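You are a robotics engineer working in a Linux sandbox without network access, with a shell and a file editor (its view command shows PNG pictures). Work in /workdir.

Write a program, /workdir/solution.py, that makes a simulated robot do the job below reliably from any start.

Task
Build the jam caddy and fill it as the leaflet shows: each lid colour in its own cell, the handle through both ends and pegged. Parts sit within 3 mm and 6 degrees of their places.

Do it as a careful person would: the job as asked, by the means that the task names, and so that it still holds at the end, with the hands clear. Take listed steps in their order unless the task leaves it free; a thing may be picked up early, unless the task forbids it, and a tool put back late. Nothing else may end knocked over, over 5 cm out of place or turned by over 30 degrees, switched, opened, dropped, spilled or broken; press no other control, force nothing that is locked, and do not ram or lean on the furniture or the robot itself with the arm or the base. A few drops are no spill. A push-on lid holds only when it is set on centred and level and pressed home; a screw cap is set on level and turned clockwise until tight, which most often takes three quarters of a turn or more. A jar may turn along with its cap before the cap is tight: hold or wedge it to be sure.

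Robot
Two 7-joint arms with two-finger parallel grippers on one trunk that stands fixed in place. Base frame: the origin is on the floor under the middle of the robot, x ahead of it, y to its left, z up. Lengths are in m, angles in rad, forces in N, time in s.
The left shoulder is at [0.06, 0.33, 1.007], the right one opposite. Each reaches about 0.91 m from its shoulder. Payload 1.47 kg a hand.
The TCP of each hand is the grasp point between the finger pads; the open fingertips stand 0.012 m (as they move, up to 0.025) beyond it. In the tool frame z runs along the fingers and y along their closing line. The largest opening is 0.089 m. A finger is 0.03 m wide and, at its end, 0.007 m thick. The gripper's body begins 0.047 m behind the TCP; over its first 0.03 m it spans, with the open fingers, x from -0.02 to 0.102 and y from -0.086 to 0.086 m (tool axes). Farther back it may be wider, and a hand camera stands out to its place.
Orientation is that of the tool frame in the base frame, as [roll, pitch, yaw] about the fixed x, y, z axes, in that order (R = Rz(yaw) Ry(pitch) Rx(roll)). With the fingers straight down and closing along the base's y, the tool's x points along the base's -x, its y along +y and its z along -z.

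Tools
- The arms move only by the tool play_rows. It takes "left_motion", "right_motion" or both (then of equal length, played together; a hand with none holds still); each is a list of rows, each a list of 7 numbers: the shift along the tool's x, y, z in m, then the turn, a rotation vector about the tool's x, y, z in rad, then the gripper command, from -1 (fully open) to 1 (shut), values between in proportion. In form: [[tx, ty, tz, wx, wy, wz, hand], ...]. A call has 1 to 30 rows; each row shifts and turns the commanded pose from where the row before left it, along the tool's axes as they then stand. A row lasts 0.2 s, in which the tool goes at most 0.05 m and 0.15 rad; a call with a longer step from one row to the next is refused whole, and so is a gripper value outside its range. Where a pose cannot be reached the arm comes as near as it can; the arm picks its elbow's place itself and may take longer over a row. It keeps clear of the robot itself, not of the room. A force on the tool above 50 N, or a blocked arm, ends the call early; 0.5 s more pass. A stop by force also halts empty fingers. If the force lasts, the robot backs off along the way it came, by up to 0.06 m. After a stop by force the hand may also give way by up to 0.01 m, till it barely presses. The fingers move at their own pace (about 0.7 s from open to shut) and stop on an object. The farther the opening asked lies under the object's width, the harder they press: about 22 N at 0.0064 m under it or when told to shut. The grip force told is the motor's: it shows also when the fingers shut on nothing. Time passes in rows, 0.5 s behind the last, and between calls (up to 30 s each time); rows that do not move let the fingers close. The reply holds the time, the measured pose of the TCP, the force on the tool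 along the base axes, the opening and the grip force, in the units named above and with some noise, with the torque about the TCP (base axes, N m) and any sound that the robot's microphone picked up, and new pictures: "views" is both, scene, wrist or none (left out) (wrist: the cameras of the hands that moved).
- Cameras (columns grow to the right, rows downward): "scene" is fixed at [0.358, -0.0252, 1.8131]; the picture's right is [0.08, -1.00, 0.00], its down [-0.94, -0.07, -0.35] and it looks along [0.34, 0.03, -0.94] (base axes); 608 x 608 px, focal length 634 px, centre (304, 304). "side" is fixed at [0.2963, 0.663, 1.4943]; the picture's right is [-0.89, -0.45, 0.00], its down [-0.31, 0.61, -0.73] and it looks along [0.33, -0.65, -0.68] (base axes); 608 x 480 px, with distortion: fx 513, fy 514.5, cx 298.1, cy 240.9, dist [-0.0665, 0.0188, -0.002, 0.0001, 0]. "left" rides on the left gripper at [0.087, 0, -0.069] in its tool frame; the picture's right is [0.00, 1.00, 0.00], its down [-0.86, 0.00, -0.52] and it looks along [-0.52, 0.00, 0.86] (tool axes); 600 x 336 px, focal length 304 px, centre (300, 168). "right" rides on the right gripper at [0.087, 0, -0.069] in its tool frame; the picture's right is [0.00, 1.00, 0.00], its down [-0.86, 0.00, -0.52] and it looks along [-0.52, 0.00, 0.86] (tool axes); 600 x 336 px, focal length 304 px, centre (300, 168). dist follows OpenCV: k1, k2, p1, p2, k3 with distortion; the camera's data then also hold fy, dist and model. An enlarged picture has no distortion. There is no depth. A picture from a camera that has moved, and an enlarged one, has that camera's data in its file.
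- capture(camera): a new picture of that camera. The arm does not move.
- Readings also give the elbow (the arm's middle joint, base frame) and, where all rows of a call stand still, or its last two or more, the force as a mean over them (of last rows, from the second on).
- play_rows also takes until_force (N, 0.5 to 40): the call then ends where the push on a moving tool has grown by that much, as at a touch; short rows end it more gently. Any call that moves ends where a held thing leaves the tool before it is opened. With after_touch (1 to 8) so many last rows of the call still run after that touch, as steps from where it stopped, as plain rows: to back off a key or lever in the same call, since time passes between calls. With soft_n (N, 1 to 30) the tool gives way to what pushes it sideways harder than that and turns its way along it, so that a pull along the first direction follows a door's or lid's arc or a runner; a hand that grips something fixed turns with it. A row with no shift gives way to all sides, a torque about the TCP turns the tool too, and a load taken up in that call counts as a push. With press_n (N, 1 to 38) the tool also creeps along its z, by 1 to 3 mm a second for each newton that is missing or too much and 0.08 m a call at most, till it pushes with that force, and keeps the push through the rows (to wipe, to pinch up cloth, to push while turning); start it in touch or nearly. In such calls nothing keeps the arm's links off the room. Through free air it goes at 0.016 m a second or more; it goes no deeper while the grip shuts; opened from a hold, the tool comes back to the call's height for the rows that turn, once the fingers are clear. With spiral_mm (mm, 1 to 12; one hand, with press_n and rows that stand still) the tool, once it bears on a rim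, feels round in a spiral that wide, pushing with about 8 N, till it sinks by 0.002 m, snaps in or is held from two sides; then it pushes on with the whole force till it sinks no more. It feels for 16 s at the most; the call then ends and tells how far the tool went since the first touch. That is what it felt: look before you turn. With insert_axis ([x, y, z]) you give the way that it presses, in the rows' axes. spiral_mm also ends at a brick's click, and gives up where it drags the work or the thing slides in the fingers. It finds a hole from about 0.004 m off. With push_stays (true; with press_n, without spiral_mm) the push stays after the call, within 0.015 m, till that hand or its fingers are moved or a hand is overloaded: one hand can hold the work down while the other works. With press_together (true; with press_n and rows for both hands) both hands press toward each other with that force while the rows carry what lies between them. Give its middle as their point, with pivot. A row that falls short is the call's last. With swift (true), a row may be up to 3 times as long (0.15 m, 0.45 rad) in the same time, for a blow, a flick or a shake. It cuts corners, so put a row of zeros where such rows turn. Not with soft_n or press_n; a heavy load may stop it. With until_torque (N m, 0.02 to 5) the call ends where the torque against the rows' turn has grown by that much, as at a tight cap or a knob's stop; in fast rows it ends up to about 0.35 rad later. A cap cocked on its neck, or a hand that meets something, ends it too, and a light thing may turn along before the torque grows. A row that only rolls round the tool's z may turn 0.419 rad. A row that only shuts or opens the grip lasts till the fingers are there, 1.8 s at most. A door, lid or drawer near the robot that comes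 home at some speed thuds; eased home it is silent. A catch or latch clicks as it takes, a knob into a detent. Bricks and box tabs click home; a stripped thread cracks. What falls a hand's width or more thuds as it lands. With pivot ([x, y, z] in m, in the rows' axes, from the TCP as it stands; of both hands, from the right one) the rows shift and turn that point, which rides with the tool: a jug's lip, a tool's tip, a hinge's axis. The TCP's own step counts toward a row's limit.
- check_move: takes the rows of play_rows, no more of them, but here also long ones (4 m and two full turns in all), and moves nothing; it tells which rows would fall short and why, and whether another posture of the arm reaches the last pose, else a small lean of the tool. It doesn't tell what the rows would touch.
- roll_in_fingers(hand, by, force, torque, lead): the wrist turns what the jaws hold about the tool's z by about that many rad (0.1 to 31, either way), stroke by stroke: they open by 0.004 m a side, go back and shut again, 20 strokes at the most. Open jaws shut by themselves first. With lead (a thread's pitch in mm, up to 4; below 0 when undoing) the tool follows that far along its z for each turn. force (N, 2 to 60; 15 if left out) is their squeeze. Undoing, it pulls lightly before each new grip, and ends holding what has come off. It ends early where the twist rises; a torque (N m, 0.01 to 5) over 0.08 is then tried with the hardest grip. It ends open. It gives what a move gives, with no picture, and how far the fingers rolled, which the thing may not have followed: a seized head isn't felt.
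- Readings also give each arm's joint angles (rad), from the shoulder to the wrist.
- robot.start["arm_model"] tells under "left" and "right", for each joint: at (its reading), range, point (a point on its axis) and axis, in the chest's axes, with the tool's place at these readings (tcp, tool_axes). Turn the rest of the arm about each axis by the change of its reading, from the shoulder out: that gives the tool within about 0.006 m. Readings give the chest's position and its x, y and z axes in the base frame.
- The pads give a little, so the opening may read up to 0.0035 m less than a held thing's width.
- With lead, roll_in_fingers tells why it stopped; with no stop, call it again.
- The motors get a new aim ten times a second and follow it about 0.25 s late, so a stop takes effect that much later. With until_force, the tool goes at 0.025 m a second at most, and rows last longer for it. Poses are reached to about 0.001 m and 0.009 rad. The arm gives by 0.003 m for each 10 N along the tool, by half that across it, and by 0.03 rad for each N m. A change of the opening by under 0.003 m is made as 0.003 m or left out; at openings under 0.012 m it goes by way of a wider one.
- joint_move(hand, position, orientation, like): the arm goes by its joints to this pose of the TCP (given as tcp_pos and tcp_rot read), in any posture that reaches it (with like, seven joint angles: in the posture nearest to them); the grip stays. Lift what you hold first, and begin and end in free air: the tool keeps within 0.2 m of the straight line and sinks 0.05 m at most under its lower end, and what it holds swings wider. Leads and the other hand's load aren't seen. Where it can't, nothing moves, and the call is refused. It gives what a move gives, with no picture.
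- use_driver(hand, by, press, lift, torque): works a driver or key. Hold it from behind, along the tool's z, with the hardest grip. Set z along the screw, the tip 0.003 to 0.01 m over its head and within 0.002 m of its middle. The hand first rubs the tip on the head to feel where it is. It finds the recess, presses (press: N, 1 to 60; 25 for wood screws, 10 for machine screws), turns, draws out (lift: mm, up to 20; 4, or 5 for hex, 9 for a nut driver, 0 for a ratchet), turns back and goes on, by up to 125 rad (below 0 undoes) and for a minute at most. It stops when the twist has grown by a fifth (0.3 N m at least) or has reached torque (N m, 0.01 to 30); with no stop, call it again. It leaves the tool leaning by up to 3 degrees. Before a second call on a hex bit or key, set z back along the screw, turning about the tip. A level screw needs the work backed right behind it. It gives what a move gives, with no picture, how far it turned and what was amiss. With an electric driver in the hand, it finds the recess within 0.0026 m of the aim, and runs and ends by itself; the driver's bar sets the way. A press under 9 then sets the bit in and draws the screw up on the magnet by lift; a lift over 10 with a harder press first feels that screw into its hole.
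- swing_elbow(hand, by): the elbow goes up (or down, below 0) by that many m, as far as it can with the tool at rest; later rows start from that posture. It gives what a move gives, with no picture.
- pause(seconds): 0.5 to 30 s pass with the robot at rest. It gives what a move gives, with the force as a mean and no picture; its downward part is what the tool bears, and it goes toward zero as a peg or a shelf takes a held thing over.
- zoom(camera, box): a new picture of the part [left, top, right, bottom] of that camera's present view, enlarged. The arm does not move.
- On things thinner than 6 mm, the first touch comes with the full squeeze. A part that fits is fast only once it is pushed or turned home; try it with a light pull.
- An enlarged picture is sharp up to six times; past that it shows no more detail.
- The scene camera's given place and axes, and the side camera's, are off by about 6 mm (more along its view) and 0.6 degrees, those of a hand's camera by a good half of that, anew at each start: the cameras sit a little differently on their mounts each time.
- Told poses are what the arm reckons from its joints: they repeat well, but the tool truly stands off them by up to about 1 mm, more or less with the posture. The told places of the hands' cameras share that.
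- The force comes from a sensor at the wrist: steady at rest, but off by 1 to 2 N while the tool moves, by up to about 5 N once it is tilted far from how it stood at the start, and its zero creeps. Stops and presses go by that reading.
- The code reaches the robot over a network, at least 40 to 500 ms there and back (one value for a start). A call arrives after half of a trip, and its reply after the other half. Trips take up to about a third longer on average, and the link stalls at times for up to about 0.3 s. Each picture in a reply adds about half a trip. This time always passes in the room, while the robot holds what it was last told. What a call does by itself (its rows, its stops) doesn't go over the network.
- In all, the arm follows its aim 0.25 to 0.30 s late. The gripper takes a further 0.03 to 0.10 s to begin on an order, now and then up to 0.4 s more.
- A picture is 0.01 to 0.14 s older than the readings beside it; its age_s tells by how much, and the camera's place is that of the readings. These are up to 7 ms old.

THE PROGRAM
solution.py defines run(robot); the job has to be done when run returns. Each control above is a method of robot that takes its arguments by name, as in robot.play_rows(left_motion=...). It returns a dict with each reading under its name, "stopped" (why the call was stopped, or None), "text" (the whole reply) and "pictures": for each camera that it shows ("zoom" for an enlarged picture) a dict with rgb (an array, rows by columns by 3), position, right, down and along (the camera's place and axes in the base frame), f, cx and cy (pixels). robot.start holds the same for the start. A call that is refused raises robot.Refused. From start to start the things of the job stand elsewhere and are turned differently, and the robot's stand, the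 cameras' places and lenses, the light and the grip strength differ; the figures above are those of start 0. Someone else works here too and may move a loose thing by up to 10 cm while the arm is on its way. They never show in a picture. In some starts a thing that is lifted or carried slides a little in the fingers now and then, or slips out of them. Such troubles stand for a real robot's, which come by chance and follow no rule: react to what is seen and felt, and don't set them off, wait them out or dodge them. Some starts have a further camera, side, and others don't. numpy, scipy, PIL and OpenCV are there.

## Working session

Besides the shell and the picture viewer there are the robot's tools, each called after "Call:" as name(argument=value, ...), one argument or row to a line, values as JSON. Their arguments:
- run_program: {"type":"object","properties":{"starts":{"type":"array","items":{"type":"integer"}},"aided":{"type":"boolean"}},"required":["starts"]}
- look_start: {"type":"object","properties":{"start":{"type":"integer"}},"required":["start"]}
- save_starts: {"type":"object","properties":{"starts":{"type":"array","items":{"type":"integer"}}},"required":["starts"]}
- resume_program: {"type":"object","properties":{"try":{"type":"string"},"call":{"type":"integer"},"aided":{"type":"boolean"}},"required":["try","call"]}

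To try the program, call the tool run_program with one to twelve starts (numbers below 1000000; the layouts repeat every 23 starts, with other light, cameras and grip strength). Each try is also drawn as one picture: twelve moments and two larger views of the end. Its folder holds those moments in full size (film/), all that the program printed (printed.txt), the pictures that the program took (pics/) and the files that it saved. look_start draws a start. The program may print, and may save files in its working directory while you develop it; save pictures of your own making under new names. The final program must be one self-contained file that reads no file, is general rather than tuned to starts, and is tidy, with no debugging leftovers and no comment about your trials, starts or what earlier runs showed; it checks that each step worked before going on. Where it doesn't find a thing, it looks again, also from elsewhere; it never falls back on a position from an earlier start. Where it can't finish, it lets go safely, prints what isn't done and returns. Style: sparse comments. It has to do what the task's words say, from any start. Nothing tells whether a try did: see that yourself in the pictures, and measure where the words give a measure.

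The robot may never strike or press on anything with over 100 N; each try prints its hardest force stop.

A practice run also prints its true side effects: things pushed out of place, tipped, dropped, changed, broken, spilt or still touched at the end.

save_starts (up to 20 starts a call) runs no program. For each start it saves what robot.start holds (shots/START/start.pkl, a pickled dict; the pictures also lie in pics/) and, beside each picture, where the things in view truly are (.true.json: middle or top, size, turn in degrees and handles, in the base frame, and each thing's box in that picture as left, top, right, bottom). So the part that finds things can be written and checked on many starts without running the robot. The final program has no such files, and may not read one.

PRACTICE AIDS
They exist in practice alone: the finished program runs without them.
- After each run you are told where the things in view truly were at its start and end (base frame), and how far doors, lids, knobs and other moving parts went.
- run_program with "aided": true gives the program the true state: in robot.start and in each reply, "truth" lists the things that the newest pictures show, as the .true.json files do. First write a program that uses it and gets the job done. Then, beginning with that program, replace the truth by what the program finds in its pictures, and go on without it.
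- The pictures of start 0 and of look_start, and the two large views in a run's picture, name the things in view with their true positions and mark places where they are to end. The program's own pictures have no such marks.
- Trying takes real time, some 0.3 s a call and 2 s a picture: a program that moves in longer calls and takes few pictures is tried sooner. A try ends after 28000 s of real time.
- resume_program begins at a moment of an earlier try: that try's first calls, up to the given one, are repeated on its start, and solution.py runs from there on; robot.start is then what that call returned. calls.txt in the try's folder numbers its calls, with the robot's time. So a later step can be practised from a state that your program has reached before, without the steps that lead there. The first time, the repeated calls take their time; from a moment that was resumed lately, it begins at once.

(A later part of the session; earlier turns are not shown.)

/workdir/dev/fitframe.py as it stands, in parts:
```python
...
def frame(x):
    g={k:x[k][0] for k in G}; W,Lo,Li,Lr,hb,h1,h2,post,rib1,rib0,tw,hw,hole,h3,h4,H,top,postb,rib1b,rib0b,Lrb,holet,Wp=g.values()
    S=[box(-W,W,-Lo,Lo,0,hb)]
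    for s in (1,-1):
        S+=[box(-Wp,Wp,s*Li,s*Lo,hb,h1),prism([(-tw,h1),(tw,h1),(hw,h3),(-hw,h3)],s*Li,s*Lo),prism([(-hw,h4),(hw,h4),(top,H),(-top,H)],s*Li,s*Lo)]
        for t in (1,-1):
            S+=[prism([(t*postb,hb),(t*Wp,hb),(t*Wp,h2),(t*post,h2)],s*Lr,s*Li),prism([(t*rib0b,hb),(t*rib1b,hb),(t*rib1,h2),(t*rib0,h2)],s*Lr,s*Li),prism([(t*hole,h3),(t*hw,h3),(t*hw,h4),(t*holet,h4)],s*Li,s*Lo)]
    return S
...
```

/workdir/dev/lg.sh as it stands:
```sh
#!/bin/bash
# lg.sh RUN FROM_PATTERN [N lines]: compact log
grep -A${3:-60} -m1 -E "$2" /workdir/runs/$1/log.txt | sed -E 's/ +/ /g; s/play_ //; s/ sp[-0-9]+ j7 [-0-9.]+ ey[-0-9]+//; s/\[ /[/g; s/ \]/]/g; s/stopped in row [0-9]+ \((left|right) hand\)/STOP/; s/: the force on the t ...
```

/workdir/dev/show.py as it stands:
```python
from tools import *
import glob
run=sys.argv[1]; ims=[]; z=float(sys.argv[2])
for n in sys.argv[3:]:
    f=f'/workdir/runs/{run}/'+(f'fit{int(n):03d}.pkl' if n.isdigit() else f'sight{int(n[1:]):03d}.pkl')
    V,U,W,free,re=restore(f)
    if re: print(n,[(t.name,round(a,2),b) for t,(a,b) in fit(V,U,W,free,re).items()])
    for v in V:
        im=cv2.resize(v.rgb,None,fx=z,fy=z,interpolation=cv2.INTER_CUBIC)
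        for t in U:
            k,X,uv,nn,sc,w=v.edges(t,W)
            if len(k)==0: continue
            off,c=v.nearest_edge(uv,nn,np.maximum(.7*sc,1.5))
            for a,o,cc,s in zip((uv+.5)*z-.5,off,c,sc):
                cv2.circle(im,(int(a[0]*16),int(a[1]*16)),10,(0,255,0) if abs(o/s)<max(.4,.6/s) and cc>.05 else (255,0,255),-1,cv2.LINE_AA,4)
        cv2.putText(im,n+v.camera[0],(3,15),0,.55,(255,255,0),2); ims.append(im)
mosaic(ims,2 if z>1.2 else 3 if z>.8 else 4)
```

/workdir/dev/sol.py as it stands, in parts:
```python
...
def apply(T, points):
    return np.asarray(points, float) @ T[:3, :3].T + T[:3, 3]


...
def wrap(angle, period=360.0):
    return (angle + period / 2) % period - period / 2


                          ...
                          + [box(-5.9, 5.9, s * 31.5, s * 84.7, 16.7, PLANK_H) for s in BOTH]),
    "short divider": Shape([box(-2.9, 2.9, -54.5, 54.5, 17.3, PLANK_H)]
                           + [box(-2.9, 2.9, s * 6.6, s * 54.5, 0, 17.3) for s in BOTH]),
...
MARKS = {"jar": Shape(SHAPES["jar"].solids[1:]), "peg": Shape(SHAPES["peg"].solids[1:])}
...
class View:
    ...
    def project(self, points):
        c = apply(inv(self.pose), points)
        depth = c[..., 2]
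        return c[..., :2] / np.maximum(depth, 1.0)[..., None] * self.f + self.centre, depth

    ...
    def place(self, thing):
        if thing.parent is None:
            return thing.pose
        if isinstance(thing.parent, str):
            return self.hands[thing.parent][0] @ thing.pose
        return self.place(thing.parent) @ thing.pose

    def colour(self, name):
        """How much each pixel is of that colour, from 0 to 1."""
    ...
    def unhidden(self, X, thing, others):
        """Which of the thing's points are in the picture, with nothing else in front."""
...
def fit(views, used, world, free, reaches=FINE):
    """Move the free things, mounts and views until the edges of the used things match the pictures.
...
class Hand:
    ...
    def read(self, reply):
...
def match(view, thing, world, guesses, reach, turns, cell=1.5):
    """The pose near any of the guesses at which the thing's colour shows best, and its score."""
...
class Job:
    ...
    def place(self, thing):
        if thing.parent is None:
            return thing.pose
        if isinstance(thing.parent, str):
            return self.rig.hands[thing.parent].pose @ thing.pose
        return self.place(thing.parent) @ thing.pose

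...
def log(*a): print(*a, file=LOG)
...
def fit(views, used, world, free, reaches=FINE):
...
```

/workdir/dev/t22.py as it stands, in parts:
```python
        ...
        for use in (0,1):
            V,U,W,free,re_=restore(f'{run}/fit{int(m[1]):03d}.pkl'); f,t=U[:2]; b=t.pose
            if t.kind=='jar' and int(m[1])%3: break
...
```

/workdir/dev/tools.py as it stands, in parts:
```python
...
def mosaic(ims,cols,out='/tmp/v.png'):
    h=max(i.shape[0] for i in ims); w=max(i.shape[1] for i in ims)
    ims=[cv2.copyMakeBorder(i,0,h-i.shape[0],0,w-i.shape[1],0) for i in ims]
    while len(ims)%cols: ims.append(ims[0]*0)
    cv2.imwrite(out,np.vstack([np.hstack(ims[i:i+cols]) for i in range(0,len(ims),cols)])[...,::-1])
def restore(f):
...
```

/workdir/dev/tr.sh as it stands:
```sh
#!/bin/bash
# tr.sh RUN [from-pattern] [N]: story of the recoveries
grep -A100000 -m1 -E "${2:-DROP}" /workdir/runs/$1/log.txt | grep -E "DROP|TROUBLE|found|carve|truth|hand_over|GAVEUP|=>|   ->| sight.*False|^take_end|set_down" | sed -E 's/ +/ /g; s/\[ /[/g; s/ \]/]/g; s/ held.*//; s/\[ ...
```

```bash
cd /workdir && for s in 1 2 4 8; do echo == $s; dev/tr.sh 017_start$s DROP 200 | awk '!/truth/ || !seen[$0]++' | awk '/carve/{c++; if(c>2) next} !/carve/&&!/truth/{c=0} 1' | head -34; done
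```

```text
== 1
DROP slat (576.0,312.3,807.2 h3.78 t0.2)
TROUBLE the slat has slipped from the fingers
 truth [([0.576, 0.31, 0.748], -87.0, 0, [0.731, 0.765]), ([0.631, 0.314, 0.748], -87.0, 0, [0.731, 0.765])]
 carve24 slat at [575.95 312.3 756.] -> 2177 [576.27 313.73 756.1]
 found slat (576.7,311.7,735.6 h2.96 t0.5)
 -> left 6.8 (576.4,321.9,779.6 h92.96 t155.4)
 => slat (59.3,0.0,9.0 h-0.26 t0.1) misfit 1.1
 -> left 6.8 (632.1,324.9,774.6 h93.23 t160.0)
DROP slat (607.6,213.8,884.2 h2.14 t0.1)
TROUBLE the slat has slipped from the fingers
 truth [([0.682, 0.012, 0.756], -90.0, 0, [0.739, 0.773]), ([0.617, 0.251, 0.748], -88.0, 0, [0.731, 0.765])]
 carve43 slat at [607.56 213.88 756.] -> 2252 [617.35 254.18 757.22]
 found slat (617.3,251.7,734.2 h-177.94 t1.2)
 -> left 6.8 (617.8,261.8,778.3 h92.07 t155.5)
 => slat (-58.7,0.6,8.7 h-0.22 t0.2) misfit 1.2
 -> left 11.8 (690.1,318.3,774.0 h93.43 t165.0)
DROP long divider (634.4,62.5,884.5 h19.33 t0.4)
TROUBLE the long divider has slipped from the fingers
 truth [([0.715, 0.122, 0.737], -71.0, 90, [0.731, 0.743])]
 carve62 long divider at [634.5 62.6 756.] -> 103897 [601.21 34.68 790.59]
 carve67 long divider at [620.46 134.44 756.] -> 85594 [598.23 87.18 786.05]
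TROUBLE the long divider is not to be found
 carve118 long divider at [573.47 15.66 756.] -> 109406 [569.17 5.03 794.68]
 carve123 long divider at [620.46 134.44 756.] -> 86243 [597.66 87.42 786.06]
 found long divider (556.0,7.6,717.4 h0.42 t14.2)
 -> left 11.8 (566.9,4.5,760.1 h-89.37 t150.8)
 sight124 long divider r30 False 0.86 0.00 (556.0,7.6,717.4 h0.42 t14.2) moved 0.0
 sight124 long divider r130 False 0.86 0.00 (556.0,7.6,717.4 h0.42 t14.2) moved 0.0
TROUBLE the long divider is not to be seen
 carve130 long divider at [560.2 7.38 756.] -> 115800 [565.82 10.22 793.35]
 found long divider (554.0,3.4,705.8 h0.92 t10.0)
 -> right 11.8 (560.4,17.7,748.3 h90.17 t148.9)
 sight131 long divider r30 False 0.00 0.00 (554.0,3.4,705.8 h0.92 t10.0) moved 0.0
 sight131 long divider r130 False 0.00 0.00 (554.0,3.4,705.8 h0.92 t10.0) moved 0.0
== 2
DROP slat (647.1,57.7,884.1 h0.30 t0.2)
TROUBLE the slat has slipped from the fingers
 truth [([0.65, 0.078, 0.742], -173.0, 90, [0.739, 0.746]), ([0.614, 0.359, 0.748], -89.0, 0, [0.731, 0.765])]
 carve24 slat at [647.07 57.68 756.] -> 8603 [658.35 80.26 763.76]
 found slat (648.6,95.8,741.6 h-83.10 t79.8)
 -> left 34.0 (717.4,91.2,765.8 h-173.08 t169.8)
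 -> left 34.0 (717.5,90.1,763.0 h-173.20 t170.7)
 sight27 slat r30 False 0.10 0.72 (648.8,95.3,738.8 h-83.18 t80.7) moved 0.0
 sight27 slat r130 False 0.10 0.72 (648.8,95.3,738.8 h-83.18 t80.7) moved 0.0
TROUBLE the slat is not to be seen
 truth [([0.654, 0.082, 0.742], 173.0, 90, [0.739, 0.746]), ([0.614, 0.359, 0.748], -89.0, 0, [0.731, 0.765])]
 carve33 slat at [650.74 78.63 756.] -> 9013 [662.79 83.69 764.1]
 found slat (656.8,99.6,741.1 h83.09 t79.4)
 -> left 34.0 (718.4,79.8,767.7 h173.10 t165.5)
hand_over left slat 
 => slat (58.8,0.7,8.2 h-0.05 t0.6) misfit 1.0
 -> left 6.8 (614.4,367.5,774.6 h91.37 t160.0)
DROP slat (615.0,359.7,884.0 h1.13 t0.4)
TROUBLE the slat has slipped from the fingers
 truth [([0.647, 0.059, 0.756], -89.0, 0, [0.739, 0.773]), ([0.615, 0.359, 0.748], -89.0, 0, [0.731, 0.765])]
 carve55 slat at [614.91 359.72 756.] -> 2411 [614.88 357.52 758.1]
 found slat (614.7,359.2,730.8 h1.33 t0.9)
 -> left 6.8 (615.2,367.5,774.4 h91.34 t160.2)
 => slat (-59.3,-1.0,8.8 h0.37 t1.1) misfit 2.8
 -> left 11.8 (672.6,359.1,773.9 h91.32 t165.0)
DROP long divider (671.8,360.6,857.2 h1.00 t0.4)
TROUBLE the long divider has slipped from the fingers
 truth [([0.7, 0.363, 0.743], -90.0, 115, [0.731, 0.756])]
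 carve74 long divider at [671.74 360.56 756.] -> 16431 [700.14 367.53 776.63]
 found long divider (685.2,363.0,750.5 h0.39 t116.2)
TROUBLE there is no way to take the long divider
TROUBLE there is no way to take the long divider
TROUBLE there is no way to take the long divider
TROUBLE there is no way to take the long divider
== 4
DROP slat (629.6,112.2,883.6 h-0.71 t0.2)
TROUBLE the slat has slipped from the fingers
 truth [([0.648, 0.132, 0.745], -45.0, 139, [0.73, 0.761]), ([0.644, 0.293, 0.748], -92.0, 0, [0.731, 0.765])]
 carve25 slat at [629.59 112.1 756.] -> 7502 [649.07 132.16 757.36]
 found slat (640.7,124.3,733.0 h45.33 t41.1)
TROUBLE there is no way to take the slat
TROUBLE there is no way to take the slat
TROUBLE there is no way to take the slat
TROUBLE there is no way to take the slat
TROUBLE there is no way to take the slat
GAVEUP slat there is no way to take the slat
 -> left 6.8 (647.4,301.3,774.6 h88.33 t160.0)
DROP slat (538.3,-16.9,882.4 h-0.81 t0.4)
TROUBLE the slat has slipped from the fingers
 truth [([0.648, 0.132, 0.745], -45.0, 139, [0.73, 0.761]), ([0.534, -0.032, 0.766], -79.0, 45, [0.721, 0.811])]
 carve40 slat at [538.29 -16.99 756.] -> 7283 [537.58 -39.56 779.78]
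 found slat (524.9,-39.0,755.3 h10.48 t44.8)
 -> right 6.8 (550.3,-32.9,793.1 h-94.01 t147.0)
hand_over right slat 
hand_over left slat 
 => slat (-58.8,-0.6,7.7 h-0.07 t0.7) misfit 1.5
 -> left 11.8 (704.8,289.3,773.9 h88.18 t165.0)
DROP long divider (663.5,172.5,883.7 h7.60 t0.0)
TROUBLE the long divider has slipped from the fingers
 truth [([0.683, 0.205, 0.748], -78.0, 0, [0.731, 0.765])]
 carve65 long divider at [663.48 172.54 756.] -> 38475 [568.07 132.51 781.96]
 carve70 long divider at [568.07 132.51 756.] -> 76870 [547.15 109.23 789.66]
TROUBLE the long divider is not to be found
 carve121 long divider at [751.74 495.09 756.] -> 122620 [744.99 521.8 783.77]
 carve126 long divider at [780.32 318.19 756.] -> 17920 [749.62 450.06 796.47]
TROUBLE a call was refused (it found no way there; nothing moved)
 carve136 long divider at [745.77 506.75 756.] -> 130479 [736.97 529.17 783.57]
 carve141 long divider at [620.35 320.98 756.] -> 68785 [556.34 370.97 786.49]
 found long divider (721.8,547.6,783.3 h93.39 t121.9)
== 8
DROP slat (611.8,181.3,883.5 h-3.14 t0.1)
TROUBLE the slat has slipped from the fingers
 truth [([0.6, 0.233, 0.748], -93.0, 0, [0.731, 0.765]), ([0.656, 0.228, 0.748], -93.0, 0, [0.731, 0.765])]
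 carve24 slat at [611.8 181.29 756.] -> 2106 [600.37 232.27 756.86]
 found slat (600.7,232.9,732.7 h176.52 t0.3)
 -> left 6.8 (601.5,241.4,776.3 h86.52 t160.0)
 => slat (58.6,-0.2,8.9 h-0.22 t0.6) misfit 1.9
 -> left 6.8 (657.1,237.0,774.7 h86.58 t160.0)
DROP slat (576.1,2.6,884.5 h-1.21 t0.3)
TROUBLE the slat has slipped from the fingers
 truth [([0.669, -0.071, 0.756], -90.0, 0, [0.739, 0.773]), ([0.554, 0.08, 0.761], -105.0, 95, [0.731, 0.792])]
 carve43 slat at [576.18 2.63 756.] -> 11001 [551.67 68.86 769.79]
 found slat (537.8,83.8,760.4 h164.70 t85.7)
 -> left 34.0 (570.3,145.6,765.1 h-103.93 t171.1)
hand_over left slat 
 => slat (-58.7,-0.1,7.9 h0.02 t0.6) misfit 1.1
 -> left 11.8 (713.9,222.9,773.9 h86.31 t165.0)
DROP long divider (607.8,-69.9,882.9 h22.13 t0.1)
TROUBLE the long divider has slipped from the fingers
 truth [([0.606, -0.07, 0.756], -61.0, 0, [0.739, 0.773])]
 carve65 long divider at [607.76 -69.87 756.] -> 60482 [565.23 -71.3 791.44]
 carve70 long divider at [621.03 46.75 756.] -> 59383 [568.87 17.57 785.42]
 found long divider (551.8,-70.5,749.3 h0.35 t11.9)
 -> left 11.8 (560.7,-72.2,791.4 h90.42 t161.2)
 -> left 11.8 (557.7,-71.6,792.0 h90.32 t161.9)
 sight74 long divider r0 False 0.42 0.49 (549.9,-70.1,749.7 h1.42 t10.7) moved 0.0
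 -> left 11.8 (559.0,-72.3,791.6 h91.31 t162.1)
 -> left 11.8 (558.2,-72.4,791.4 h91.96 t162.6)
 -> left 11.8 (558.3,-72.9,791.1 h93.07 t163.0)
TROUBLE the fingers do not get hold of the long divider
 -> right 11.8 (559.9,-70.2,790.5 h-86.41 t159.5)
 -> right 11.8 (560.5,-70.0,789.8 h-85.95 t159.7)
 -> right 11.8 (561.6,-69.8,789.3 h-86.78 t160.0)
 -> right 11.8 (562.8,-70.3,789.4 h-87.38 t159.7)
```

```bash
cd /workdir && for s in 12 13 14 16; do echo == $s; dev/tr.sh 017_start$s "DROP peg" 200 | awk '!/truth/ || !seen[$0]++' | awk '/carve/{c++; if(c>2) next} !/carve/&&!/truth/{c=0} 1' | head -17 | cut -c1-140; done; dev/lg.sh 017_start16 "^hand_over left peg" 42 | cut -c1-170 | tail -30
```

```text
== 12
DROP peg (593.3,139.6,807.3 h-0.85 t0.3)
TROUBLE the peg has slipped from the fingers
 truth [([0.59, 0.135, 0.759], -48.0, 75, [0.744, 0.773]), ([0.663, 0.138, 0.752], -91.0, 0, [0.732, 0.772])]
 carve134 peg at [593.32 139.72 756.] -> 666 [582.05 40.54 815.82]
 carve139 peg at [582.05 40.54 756.] -> 1316 [583.86 37.16 818.97]
 found peg (579.9,119.2,753.1 h139.32 t72.1)
 -> left 14.0 (604.8,159.0,781.3 h-123.52 t137.8)
TROUBLE the peg does not go in
TROUBLE the peg does not go in
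TROUBLE the peg does not go in
TROUBLE the peg does not go in
TROUBLE the peg does not go in
GAVEUP peg the peg does not go in
set_down left 
 -> left 14.0 (655.8,150.6,786.7 h119.08 t160.0)
DROP peg (642.1,19.2,884.7 h56.35 t0.2)
TROUBLE the peg has slipped from the fingers
== 13
DROP peg (612.3,78.4,883.6 h0.18 t0.6)
TROUBLE the peg has slipped from the fingers
 truth [([0.616, 0.128, 0.738], -31.0, 90, [0.73, 0.746]), ([0.663, 0.123, 0.752], -89.0, 0, [0.732, 0.772])]
 carve127 peg at [612.5 78.42 756.] -> 985 [581.54 36.15 816.77]
 carve132 peg at [581.54 36.15 756.] -> 1639 [582.53 35.89 819.73]
 found peg (564.5,64.6,783.3 h47.73 t68.8)
 -> right 14.0 (599.3,34.5,816.3 h147.92 t130.6)
 sight138 peg r30 False 0.42 0.96 (564.5,64.6,783.3 h47.73 t68.8) moved 0.0
 sight138 peg r130 False 0.42 0.96 (564.5,64.6,783.3 h47.73 t68.8) moved 0.0
TROUBLE the peg is not to be seen
 carve144 peg at [579.43 53.43 756.] -> 1500 [582.25 36.95 819.34]
 carve149 peg at [621.43 86.84 756.] -> 738 [581.42 36.08 817.13]
 found peg (911.3,75.8,764.2 h-111.41 t48.7)
 -> left 14.0 (869.8,83.3,801.7 h-111.41 t129.3)
 sight160 peg r30 False 0.42 0.68 (911.3,75.8,764.2 h-111.41 t48.7) moved 0.0
 sight160 peg r130 False 0.42 0.68 (911.3,75.8,764.2 h-111.41 t48.7) moved 0.0
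TROUBLE the peg is not to be seen
== 14
DROP peg (636.4,35.6,871.5 h-0.61 t0.5)
TROUBLE the peg has slipped from the fingers
 truth [([0.637, 0.034, 0.866], -90.0, 1, [0.846, 0.887]), ([0.654, 0.091, 0.752], -87.0, 0, [0.732, 0.772])]
 carve188 peg at [636.55 35.71 756.] -> 774 [606.99 -8.17 816.65]
 carve193 peg at [606.99 -8.17 756.] -> 1162 [606.97 -9.46 818.35]
 found peg (602.6,-41.7,778.4 h151.32 t55.6)
 -> left 14.0 (626.5,-8.8,809.8 h-90.69 t130.9)
 sight199 peg r30 False 0.00 0.00 (602.6,-41.7,778.4 h151.32 t55.6) moved 0.0
 sight199 peg r130 False 0.00 0.00 (602.6,-41.7,778.4 h151.32 t55.6) moved 0.0
TROUBLE the peg is not to be seen
TROUBLE the left hand does not come free
 truth [([0.792, 0.14, 0.738], 75.0, 90, [0.728, 0.748]), ([0.654, 0.091, 0.752], -87.0, 0, [0.732, 0.772])]
 carve205 peg at [611.25 -27.65 756.] -> 1156 [607.46 -10.49 818.6]
 found peg (614.5,22.6,783.3 h-37.07 t61.2)
 -> left 14.0 (586.6,-6.3,825.6 h60.17 t147.2)
 sight206 peg r30 False 0.17 0.97 (614.5,22.6,783.3 h-37.07 t61.2) moved 0.0
 sight206 peg r130 False 0.17 0.97 (614.5,22.6,783.3 h-37.07 t61.2) moved 0.0
== 16
DROP peg (604.6,126.1,883.4 h0.41 t0.8)
TROUBLE the peg has slipped from the fingers
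 truth [([0.579, 0.146, 0.738], -5.0, 90, [0.728, 0.748]), ([0.648, 0.214, 0.752], -89.0, 0, [0.732, 0.772])]
 carve56 peg at [604.34 126.05 756.] -> 46 [646.27 210.71 784.]
 found peg (648.0,213.9,732.3 h2.98 t0.8)
 -> left 14.0 (648.2,222.7,784.9 h92.97 t159.6)
TROUBLE the peg does not go in
TROUBLE the peg does not go in
TROUBLE the peg does not go in
TROUBLE the peg does not go in
TROUBLE the peg does not go in
GAVEUP peg the peg does not go in
set_down left 
 -> left 14.0 (639.9,209.8,784.7 h-149.00 t160.0)
 sight120 peg r30 False 0.50 0.00 (647.2,214.2,732.0 h1.00 t0.0) moved 0.0
 sight120 peg r130 False 0.28 0.79 (647.2,214.2,732.0 h1.00 t0.0) moved 0.0
TROUBLE the peg is not to be seen
```

```bash
cd /workdir && for s in 12 13 14 16; do dev/tr.sh 017_start$s "DROP handle" 6 | grep -E "truth|found|DROP" | cut -c1-140; done; for s in 12 16; do grep -A9 -m1 "^seat left peg" runs/017_start$s/log.txt | grep -E "fit" | cut -c1-9; done; cd dev; python show.py 017_start16 0.8 $(grep -A9 -m1 "^seat left peg" ../runs/017_start16/log.txt | grep -o -E "fit[0-9]+" | tail -1 | cut -c4-) $(grep -A9 -m1 "^seat left peg" ../runs/017_start12/log.txt | grep -o -E "XXfit[0-9]+" | tail -1 | cut -c4-)
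```

```text
DROP handle (749.9,-313.7,861.1 h-0.29 t5.2)
 truth [([0.797, -0.306, 0.739], -82.0, 180, [0.731, 0.747])]
 found handle (789.3,-308.0,739.8 h-171.41 t86.3)
DROP handle (786.5,-332.2,884.5 h29.73 t4.3)
 truth [([0.771, -0.335, 0.739], -57.0, 90, [0.731, 0.747])]
 found handle (778.2,-330.7,739.6 h32.37 t88.6)
DROP handle (810.7,-350.4,883.7 h60.13 t3.5)
 truth [([0.804, -0.36, 0.739], -40.0, 0, [0.731, 0.747])]
 found handle (799.6,-366.9,739.8 h49.75 t87.1)
DROP handle (750.6,-234.9,816.7 h-179.19 t0.1)
 truth [([0.758, -0.234, 0.749], -97.0, 0, [0.741, 0.757])]
 found handle (765.7,-233.2,753.2 h-7.17 t87.6)
 fit30 fr
 fit31 frTraceback (most recent call last):
  File "/workdir/dev/show.py", line 17, in <module>
    mosaic(ims,2 if z>1.2 else 3 if z>.8 else 4)
    ~~~~~~^^^^^^^^^^^^^^^^^^^^^^^^^^^^^^^^^^^^^^
  File "/workdir/dev/tools.py", line 25, in mosaic
    h=max(i.shape[0] for i in ims); w=max(i.shape[1] for i in ims)
ValueError: max() iterable argument is empty
```

View /tmp/v.png

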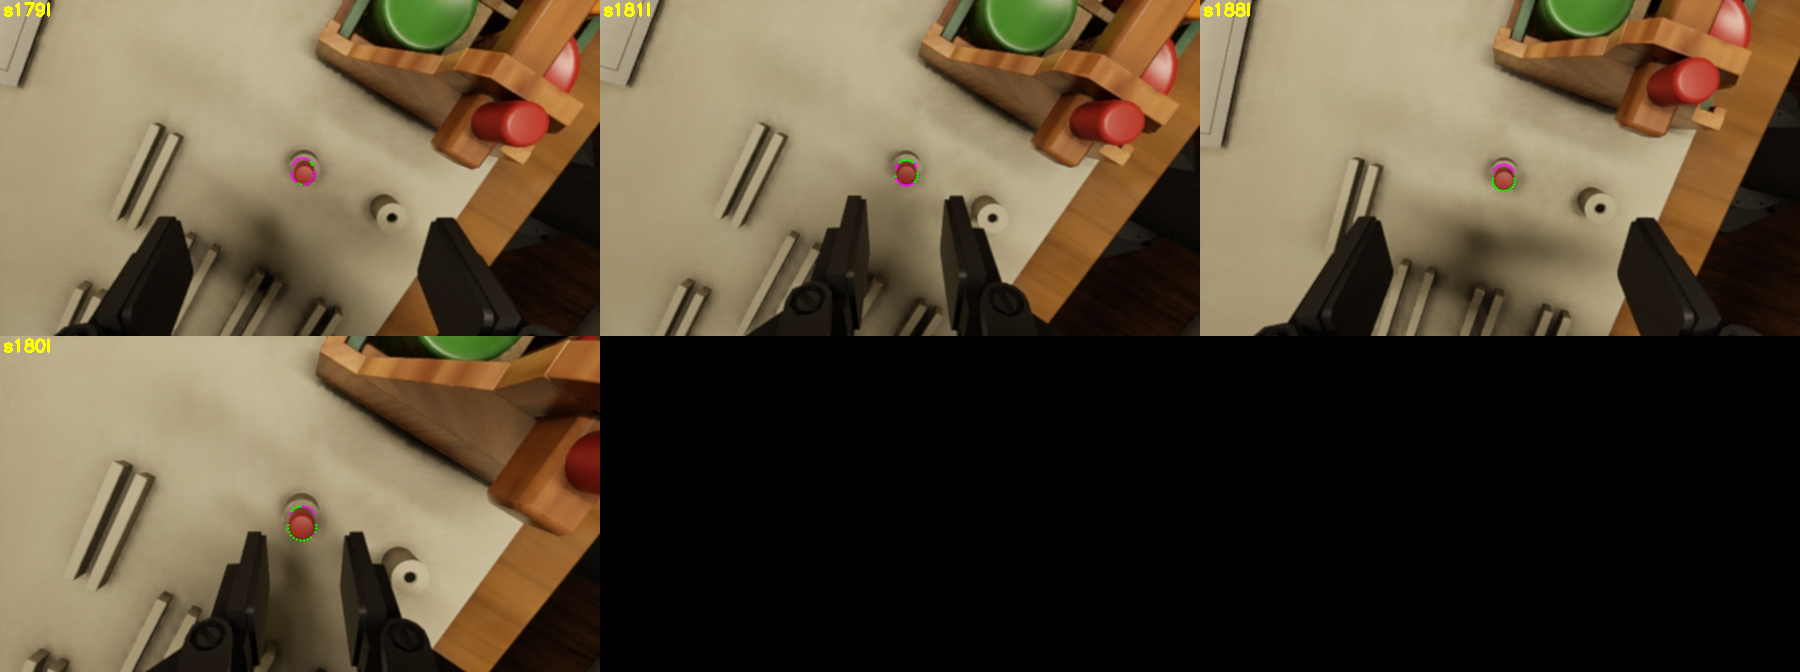

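```bash
cd /workdir
cd dev && cat > cv.py <<'E'
from tools import *
# cv.py scale RUN:N ... : the views of carve dumps, with the colour map below if 'm'
z=float(sys.argv[1]); ims=[]
for a in sys.argv[2:]:
    run,n,*m=a.split(':'); V,U,W,_,_=restore(f'/workdir/runs/{run}/carve{int(n):03d}.pkl')
    for lay in ([0,1] if m else [0]):
      for v in (V[:-1]+V[:1])[:4]+V[-1:]:
        im=v.rgb if lay==0 else np.dstack([v.colour(U[0].colour)*255]*3).astype(np.uint8)
        k=z*336/im.shape[0]; ims.append(cv2.resize(im,None,fx=k,fy=k,interpolation=cv2.INTER_AREA))
mosaic(ims,5)
E
python cv.py 0.6 017_start1:62:m 017_start8:65:m 017_start4:65:m 017_start2:74
```

```text
(no output)
```

View /tmp/v.png

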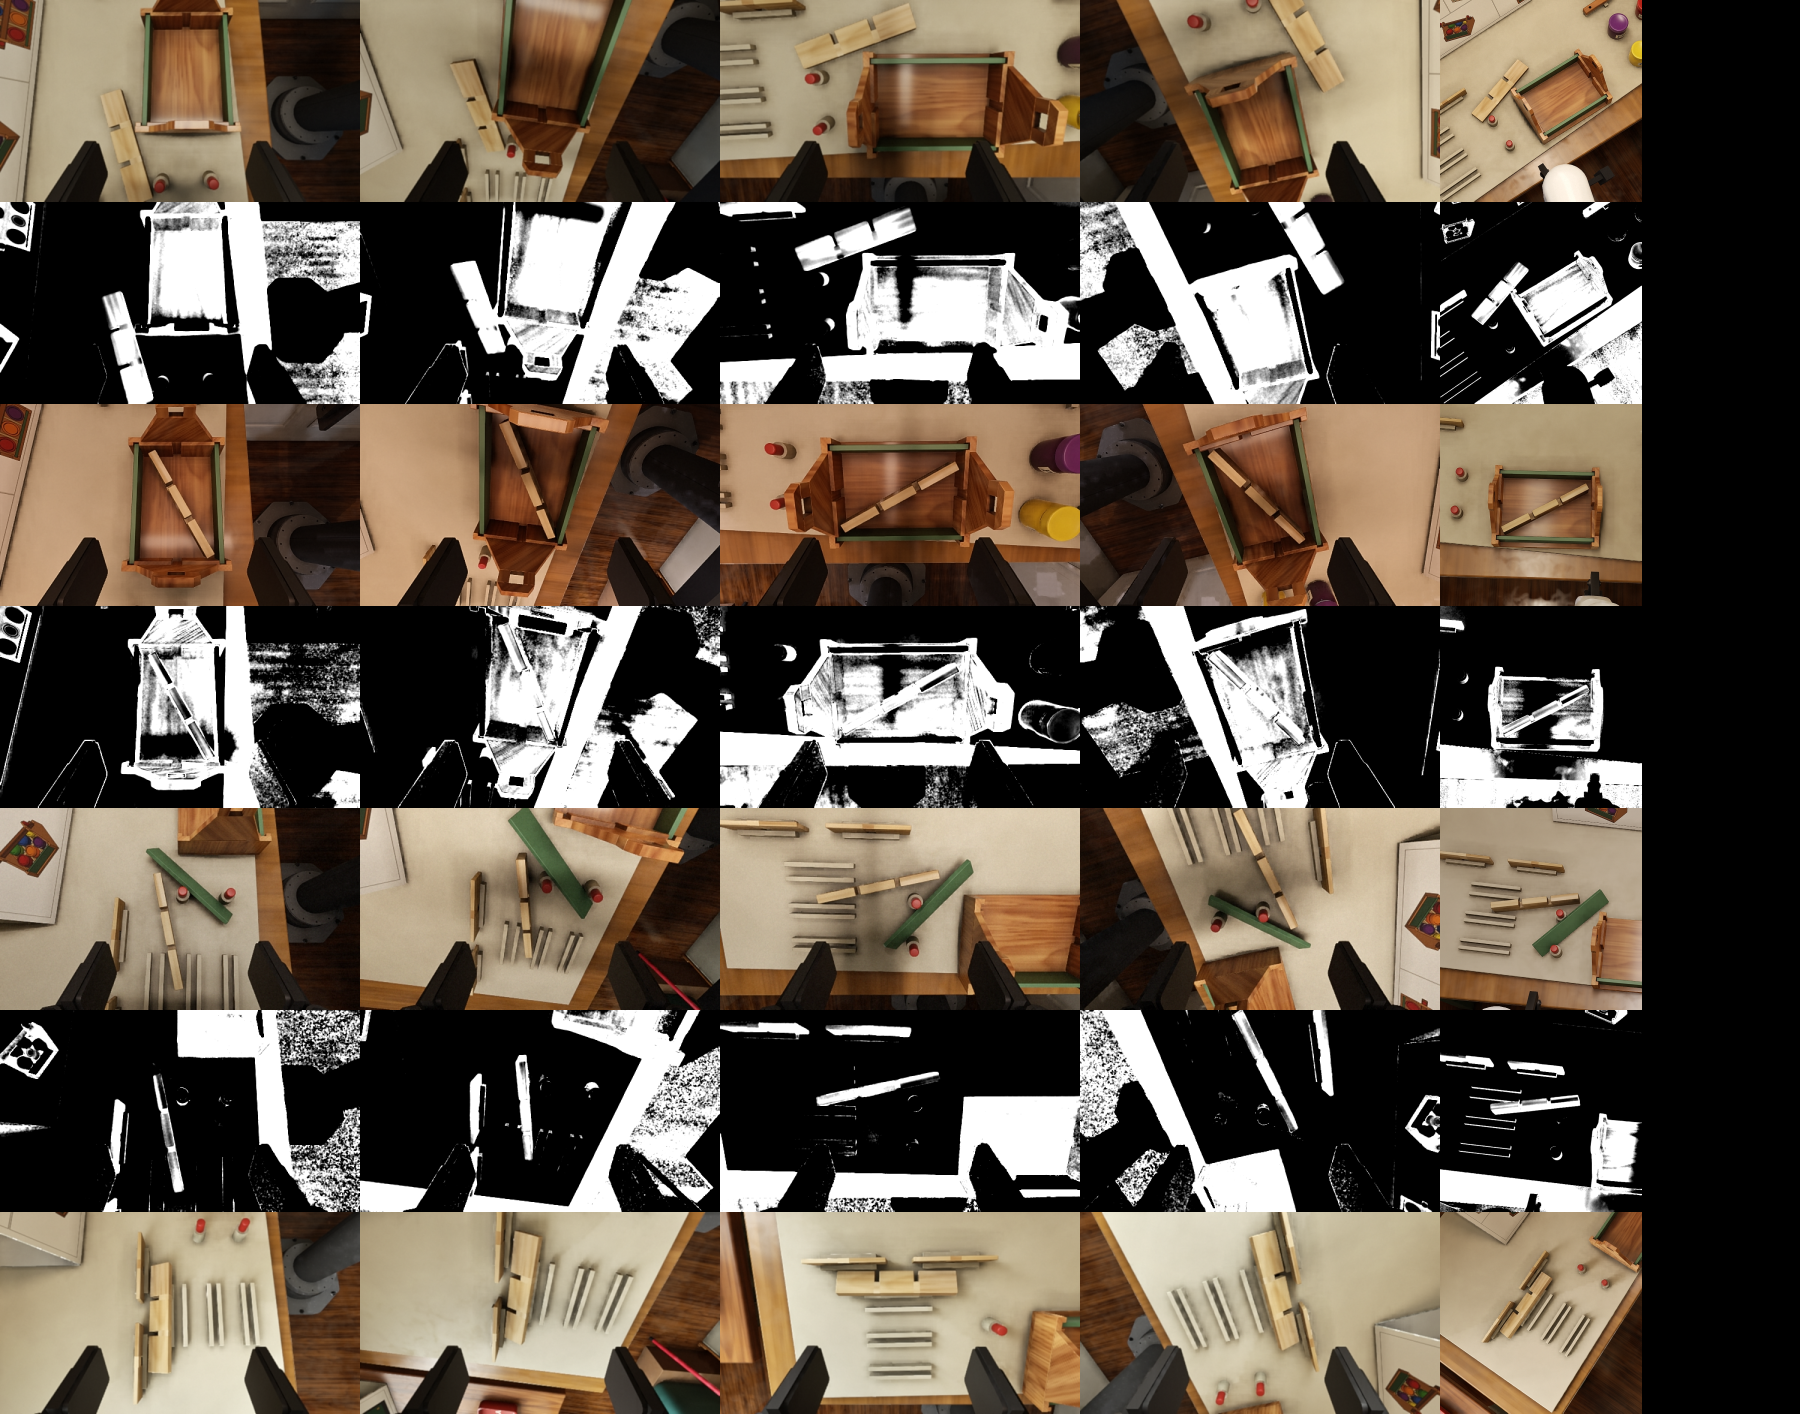

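```bash
cd /workdir/dev && cat > t32.py <<'E'
from tools import *
import sol,re,glob
sol.log=lambda *a:None
import matplotlib; matplotlib.use('Agg'); import matplotlib.pyplot as plt
runs=sorted(glob.glob('/workdir/runs/016_*'))+[f'/workdir/runs/017_start{n}' for n in (9,10,11,14)]
fig,ax=plt.subplots(3,4,figsize=(18,11)); 
for a,run in zip(ax.ravel(),runs):
    L=open(run+'/log.txt').read().split('\n'); D={}
    for l in L:
        m=re.match(r' fit(\d+) frame.* (long divider|short divider|handle|orange jar|red jar|peg) 0',l)
        if not m or int(m[1])%2: continue
        V,U,W,free,_=restore(f'{run}/fit{int(m[1]):03d}.pkl')
        for v in V:
            hsv=cv2.cvtColor(v.tones,cv2.COLOR_RGB2HSV)
            for t in W:
                if t.name not in ('frame','long divider','short divider','handle','orange jar'): continue
                sh=MARKS.get(t.kind,t.shape); P=sh.core if t.kind!='frame' else np.vstack([sh.core,np.c_[np.random.uniform(-50,50,60),np.random.uniform(-75,75,60),np.full(60,8.5)]])
                X=apply(v.place(t),P); c,r=v.project(X[v.unhidden(X,t,W)])[0].round().astype(int).T
                D.setdefault('pine' if 'div' in t.kind else t.name,[]).append(hsv[r,c])
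    for (k,col) in (('frame','brown'),('pine','c'),('handle','k'),('orange jar','orange')):
        if k in D:
            d=np.vstack(D[k]); d=d[np.random.permutation(len(d))[:700]]; a.scatter(wrap(d[:,0]),d[:,1],s=3,c=col)
    a.set_xlim(0,60); a.set_ylim(0,1); a.set_title(run[-12:]); a.grid()
plt.tight_layout(); plt.savefig('/tmp/v.png',dpi=80)
E
timeout 570 python t32.py
```

```text
Traceback (most recent call last):
  File "/workdir/dev/t32.py", line 4, in <module>
    import matplotlib; matplotlib.use('Agg'); import matplotlib.pyplot as plt
    ^^^^^^^^^^^^^^^^^
ModuleNotFoundError: No module named 'matplotlib'
```

View /tmp/v.png

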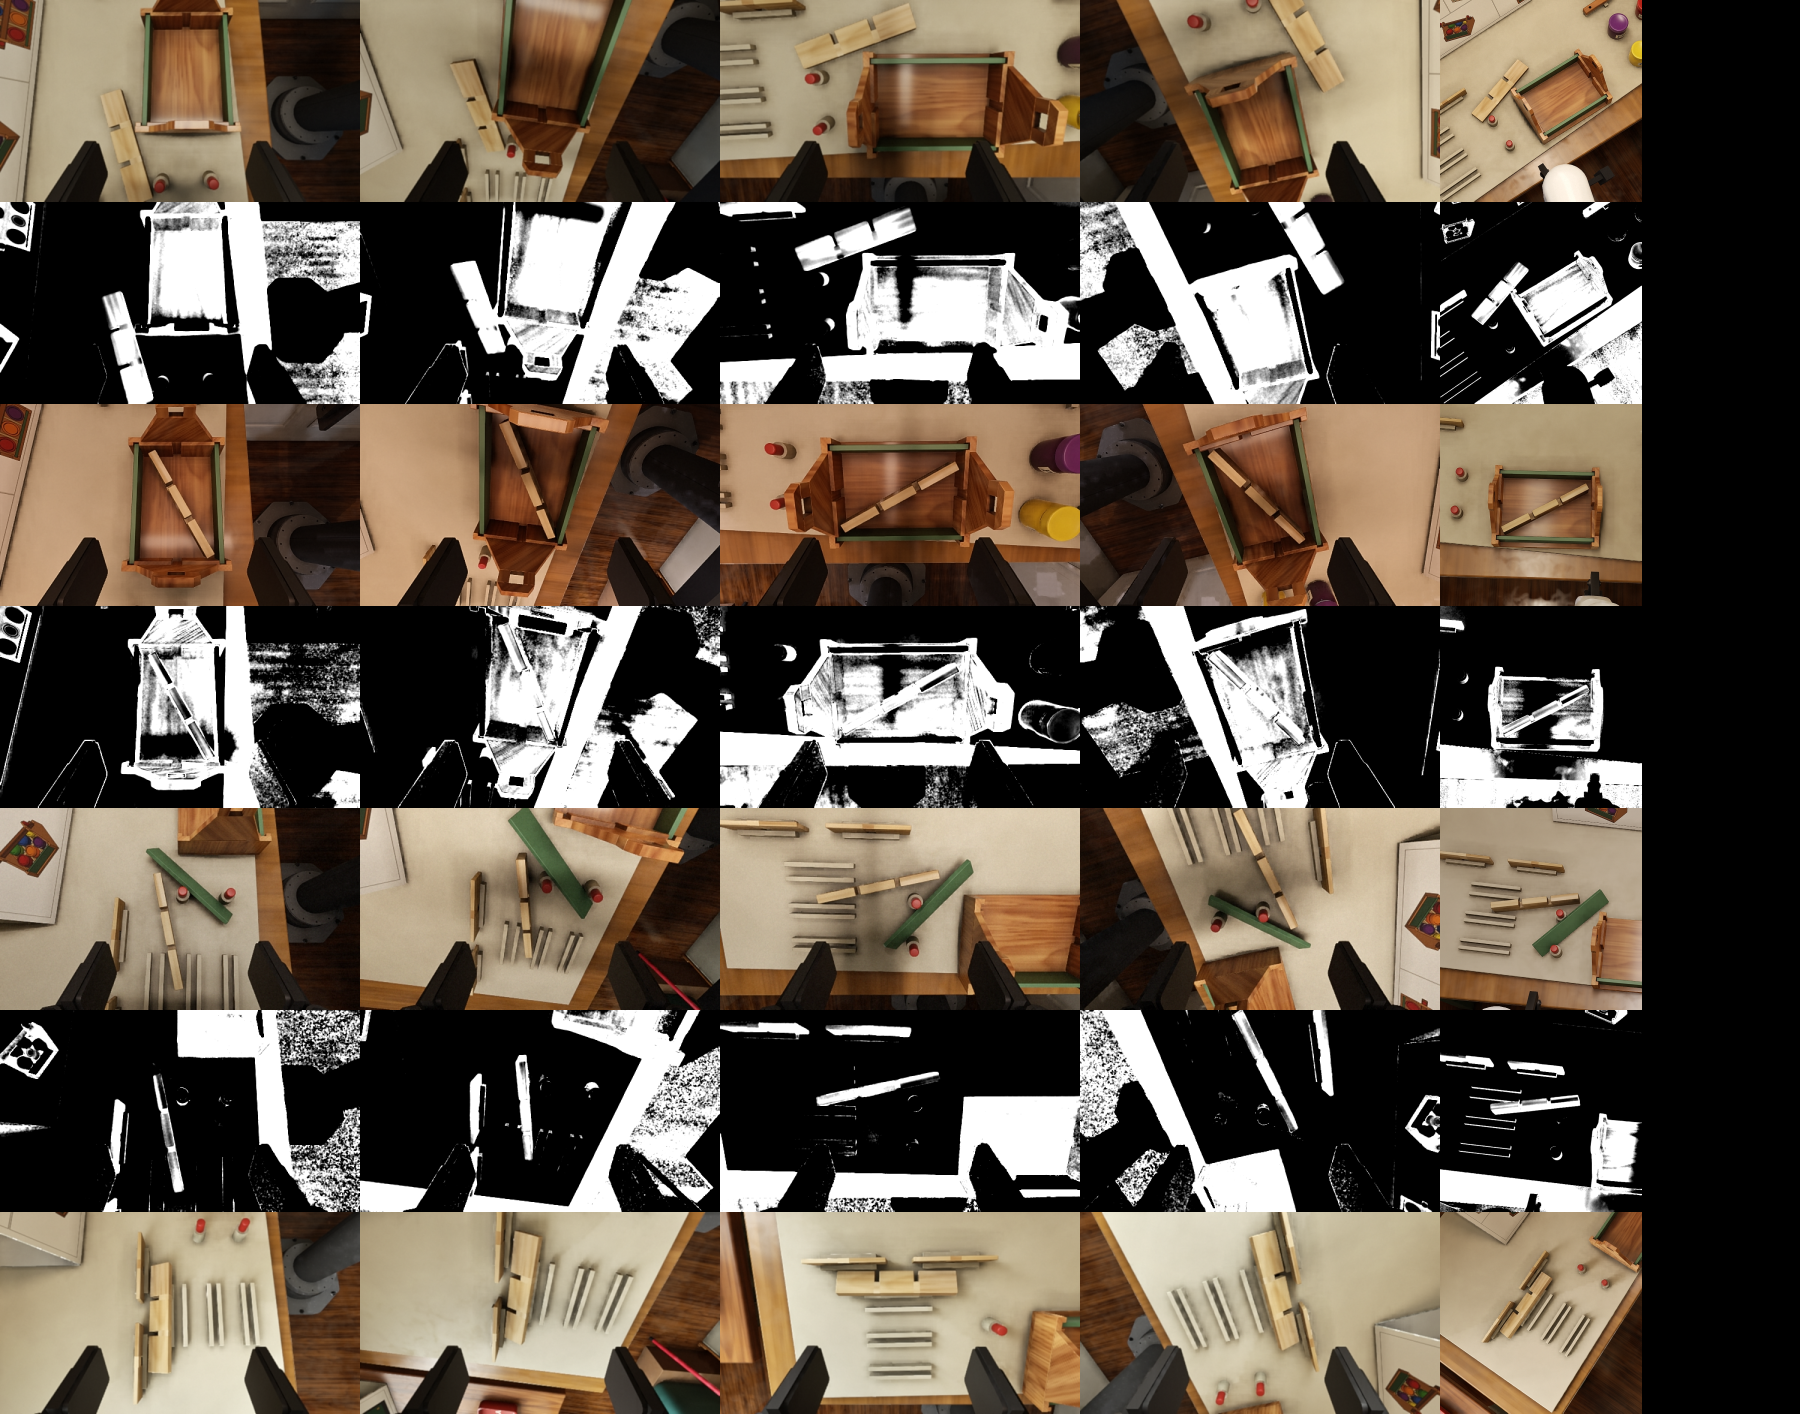

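```bash
cd /workdir/dev && python - <<'E'
s=open('t32.py').read()
s=s.replace("import matplotlib; matplotlib.use('Agg'); import matplotlib.pyplot as plt\n","").replace("fig,ax=plt.subplots(3,4,figsize=(18,11)); \n","").replace("for a,run in zip(ax.ravel(),runs):","for run in runs:")
s=s[:s.index("    for (k,col)")]+"""    print(run[-11:],*[f"| {k[:6]} h{np.percentile(wrap(d[:,0]),(5,50,95)).round().astype(int)} s{(100*np.percentile(d[:,1],(5,50,95))).round().astype(int)}" for k in ('frame','pine','handle','orange jar') if k in D for d in [np.vstack(D[k])]])
"""
open('t32.py','w').write(s)
E
timeout 570 python t32.py
```

```text
/016_start0 | frame h[-91  24  30] s[ 7 47 74] | pine h[ 8 32 46] s[ 2 29 81] | handle h[ 0 25 30] s[10 55 84] | orange h[-142   30   36] s[ 3 79 89]
/016_start5 | frame h[ 9 22 28] s[ 7 51 73] | pine h[13 31 48] s[ 2 34 75] | handle h[-10  25  28] s[11 53 80] | orange h[21 29 38] s[ 1 74 87]
/016_start6 | frame h[-44  23  39] s[ 1 45 71] | pine h[17 32 43] s[ 5 35 82] | handle h[17 27 30] s[32 56 83] | orange h[19 31 36] s[25 80 89]
/016_start7 | frame h[-91  23  29] s[ 6 43 67] | pine h[-143   32   55] s[ 3 26 71] | handle h[-4 26 30] s[ 9 49 72] | orange h[-146   32   36] s[ 4 73 85]Traceback (most recent call last):
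  File "/workdir/dev/t32.py", line 18, in <module>
    print(run[-11:],*[f"| {k[:6]} h{np.percentile(wrap(d[:,0]),(5,50,95)).round().astype(int)} s{(100*np.percentile(d[:,1],(5,50,95))).round().astype(int)}" for k in ('frame','pine','handle','orange jar') if k in D for d in [np.vstack(D[k])]])
                                    ~~~~~~~~~~~~~^^^^^^^^^^^^^^^^^^^^^^^^
    return _quantile_unchecked(
        a, q, axis, out, overwrite_input, method, keepdims, weights)
    return _ureduce(a,
                    func=_quantile_ureduce_func,
    ...<5 lines>...
                    overwrite_input=overwrite_input,
                    method=method)
    r = func(a, **kwargs)
    result = _quantile(arr,
                       quantiles=q,
    ...<2 lines>...
                       out=out,
                       weights=wgt)
    slices_having_nans = np.isnan(arr[-1, ...])
                                  ~~~^^^^^^^^^
IndexError: index -1 is out of bounds for axis 0 with size 0
```

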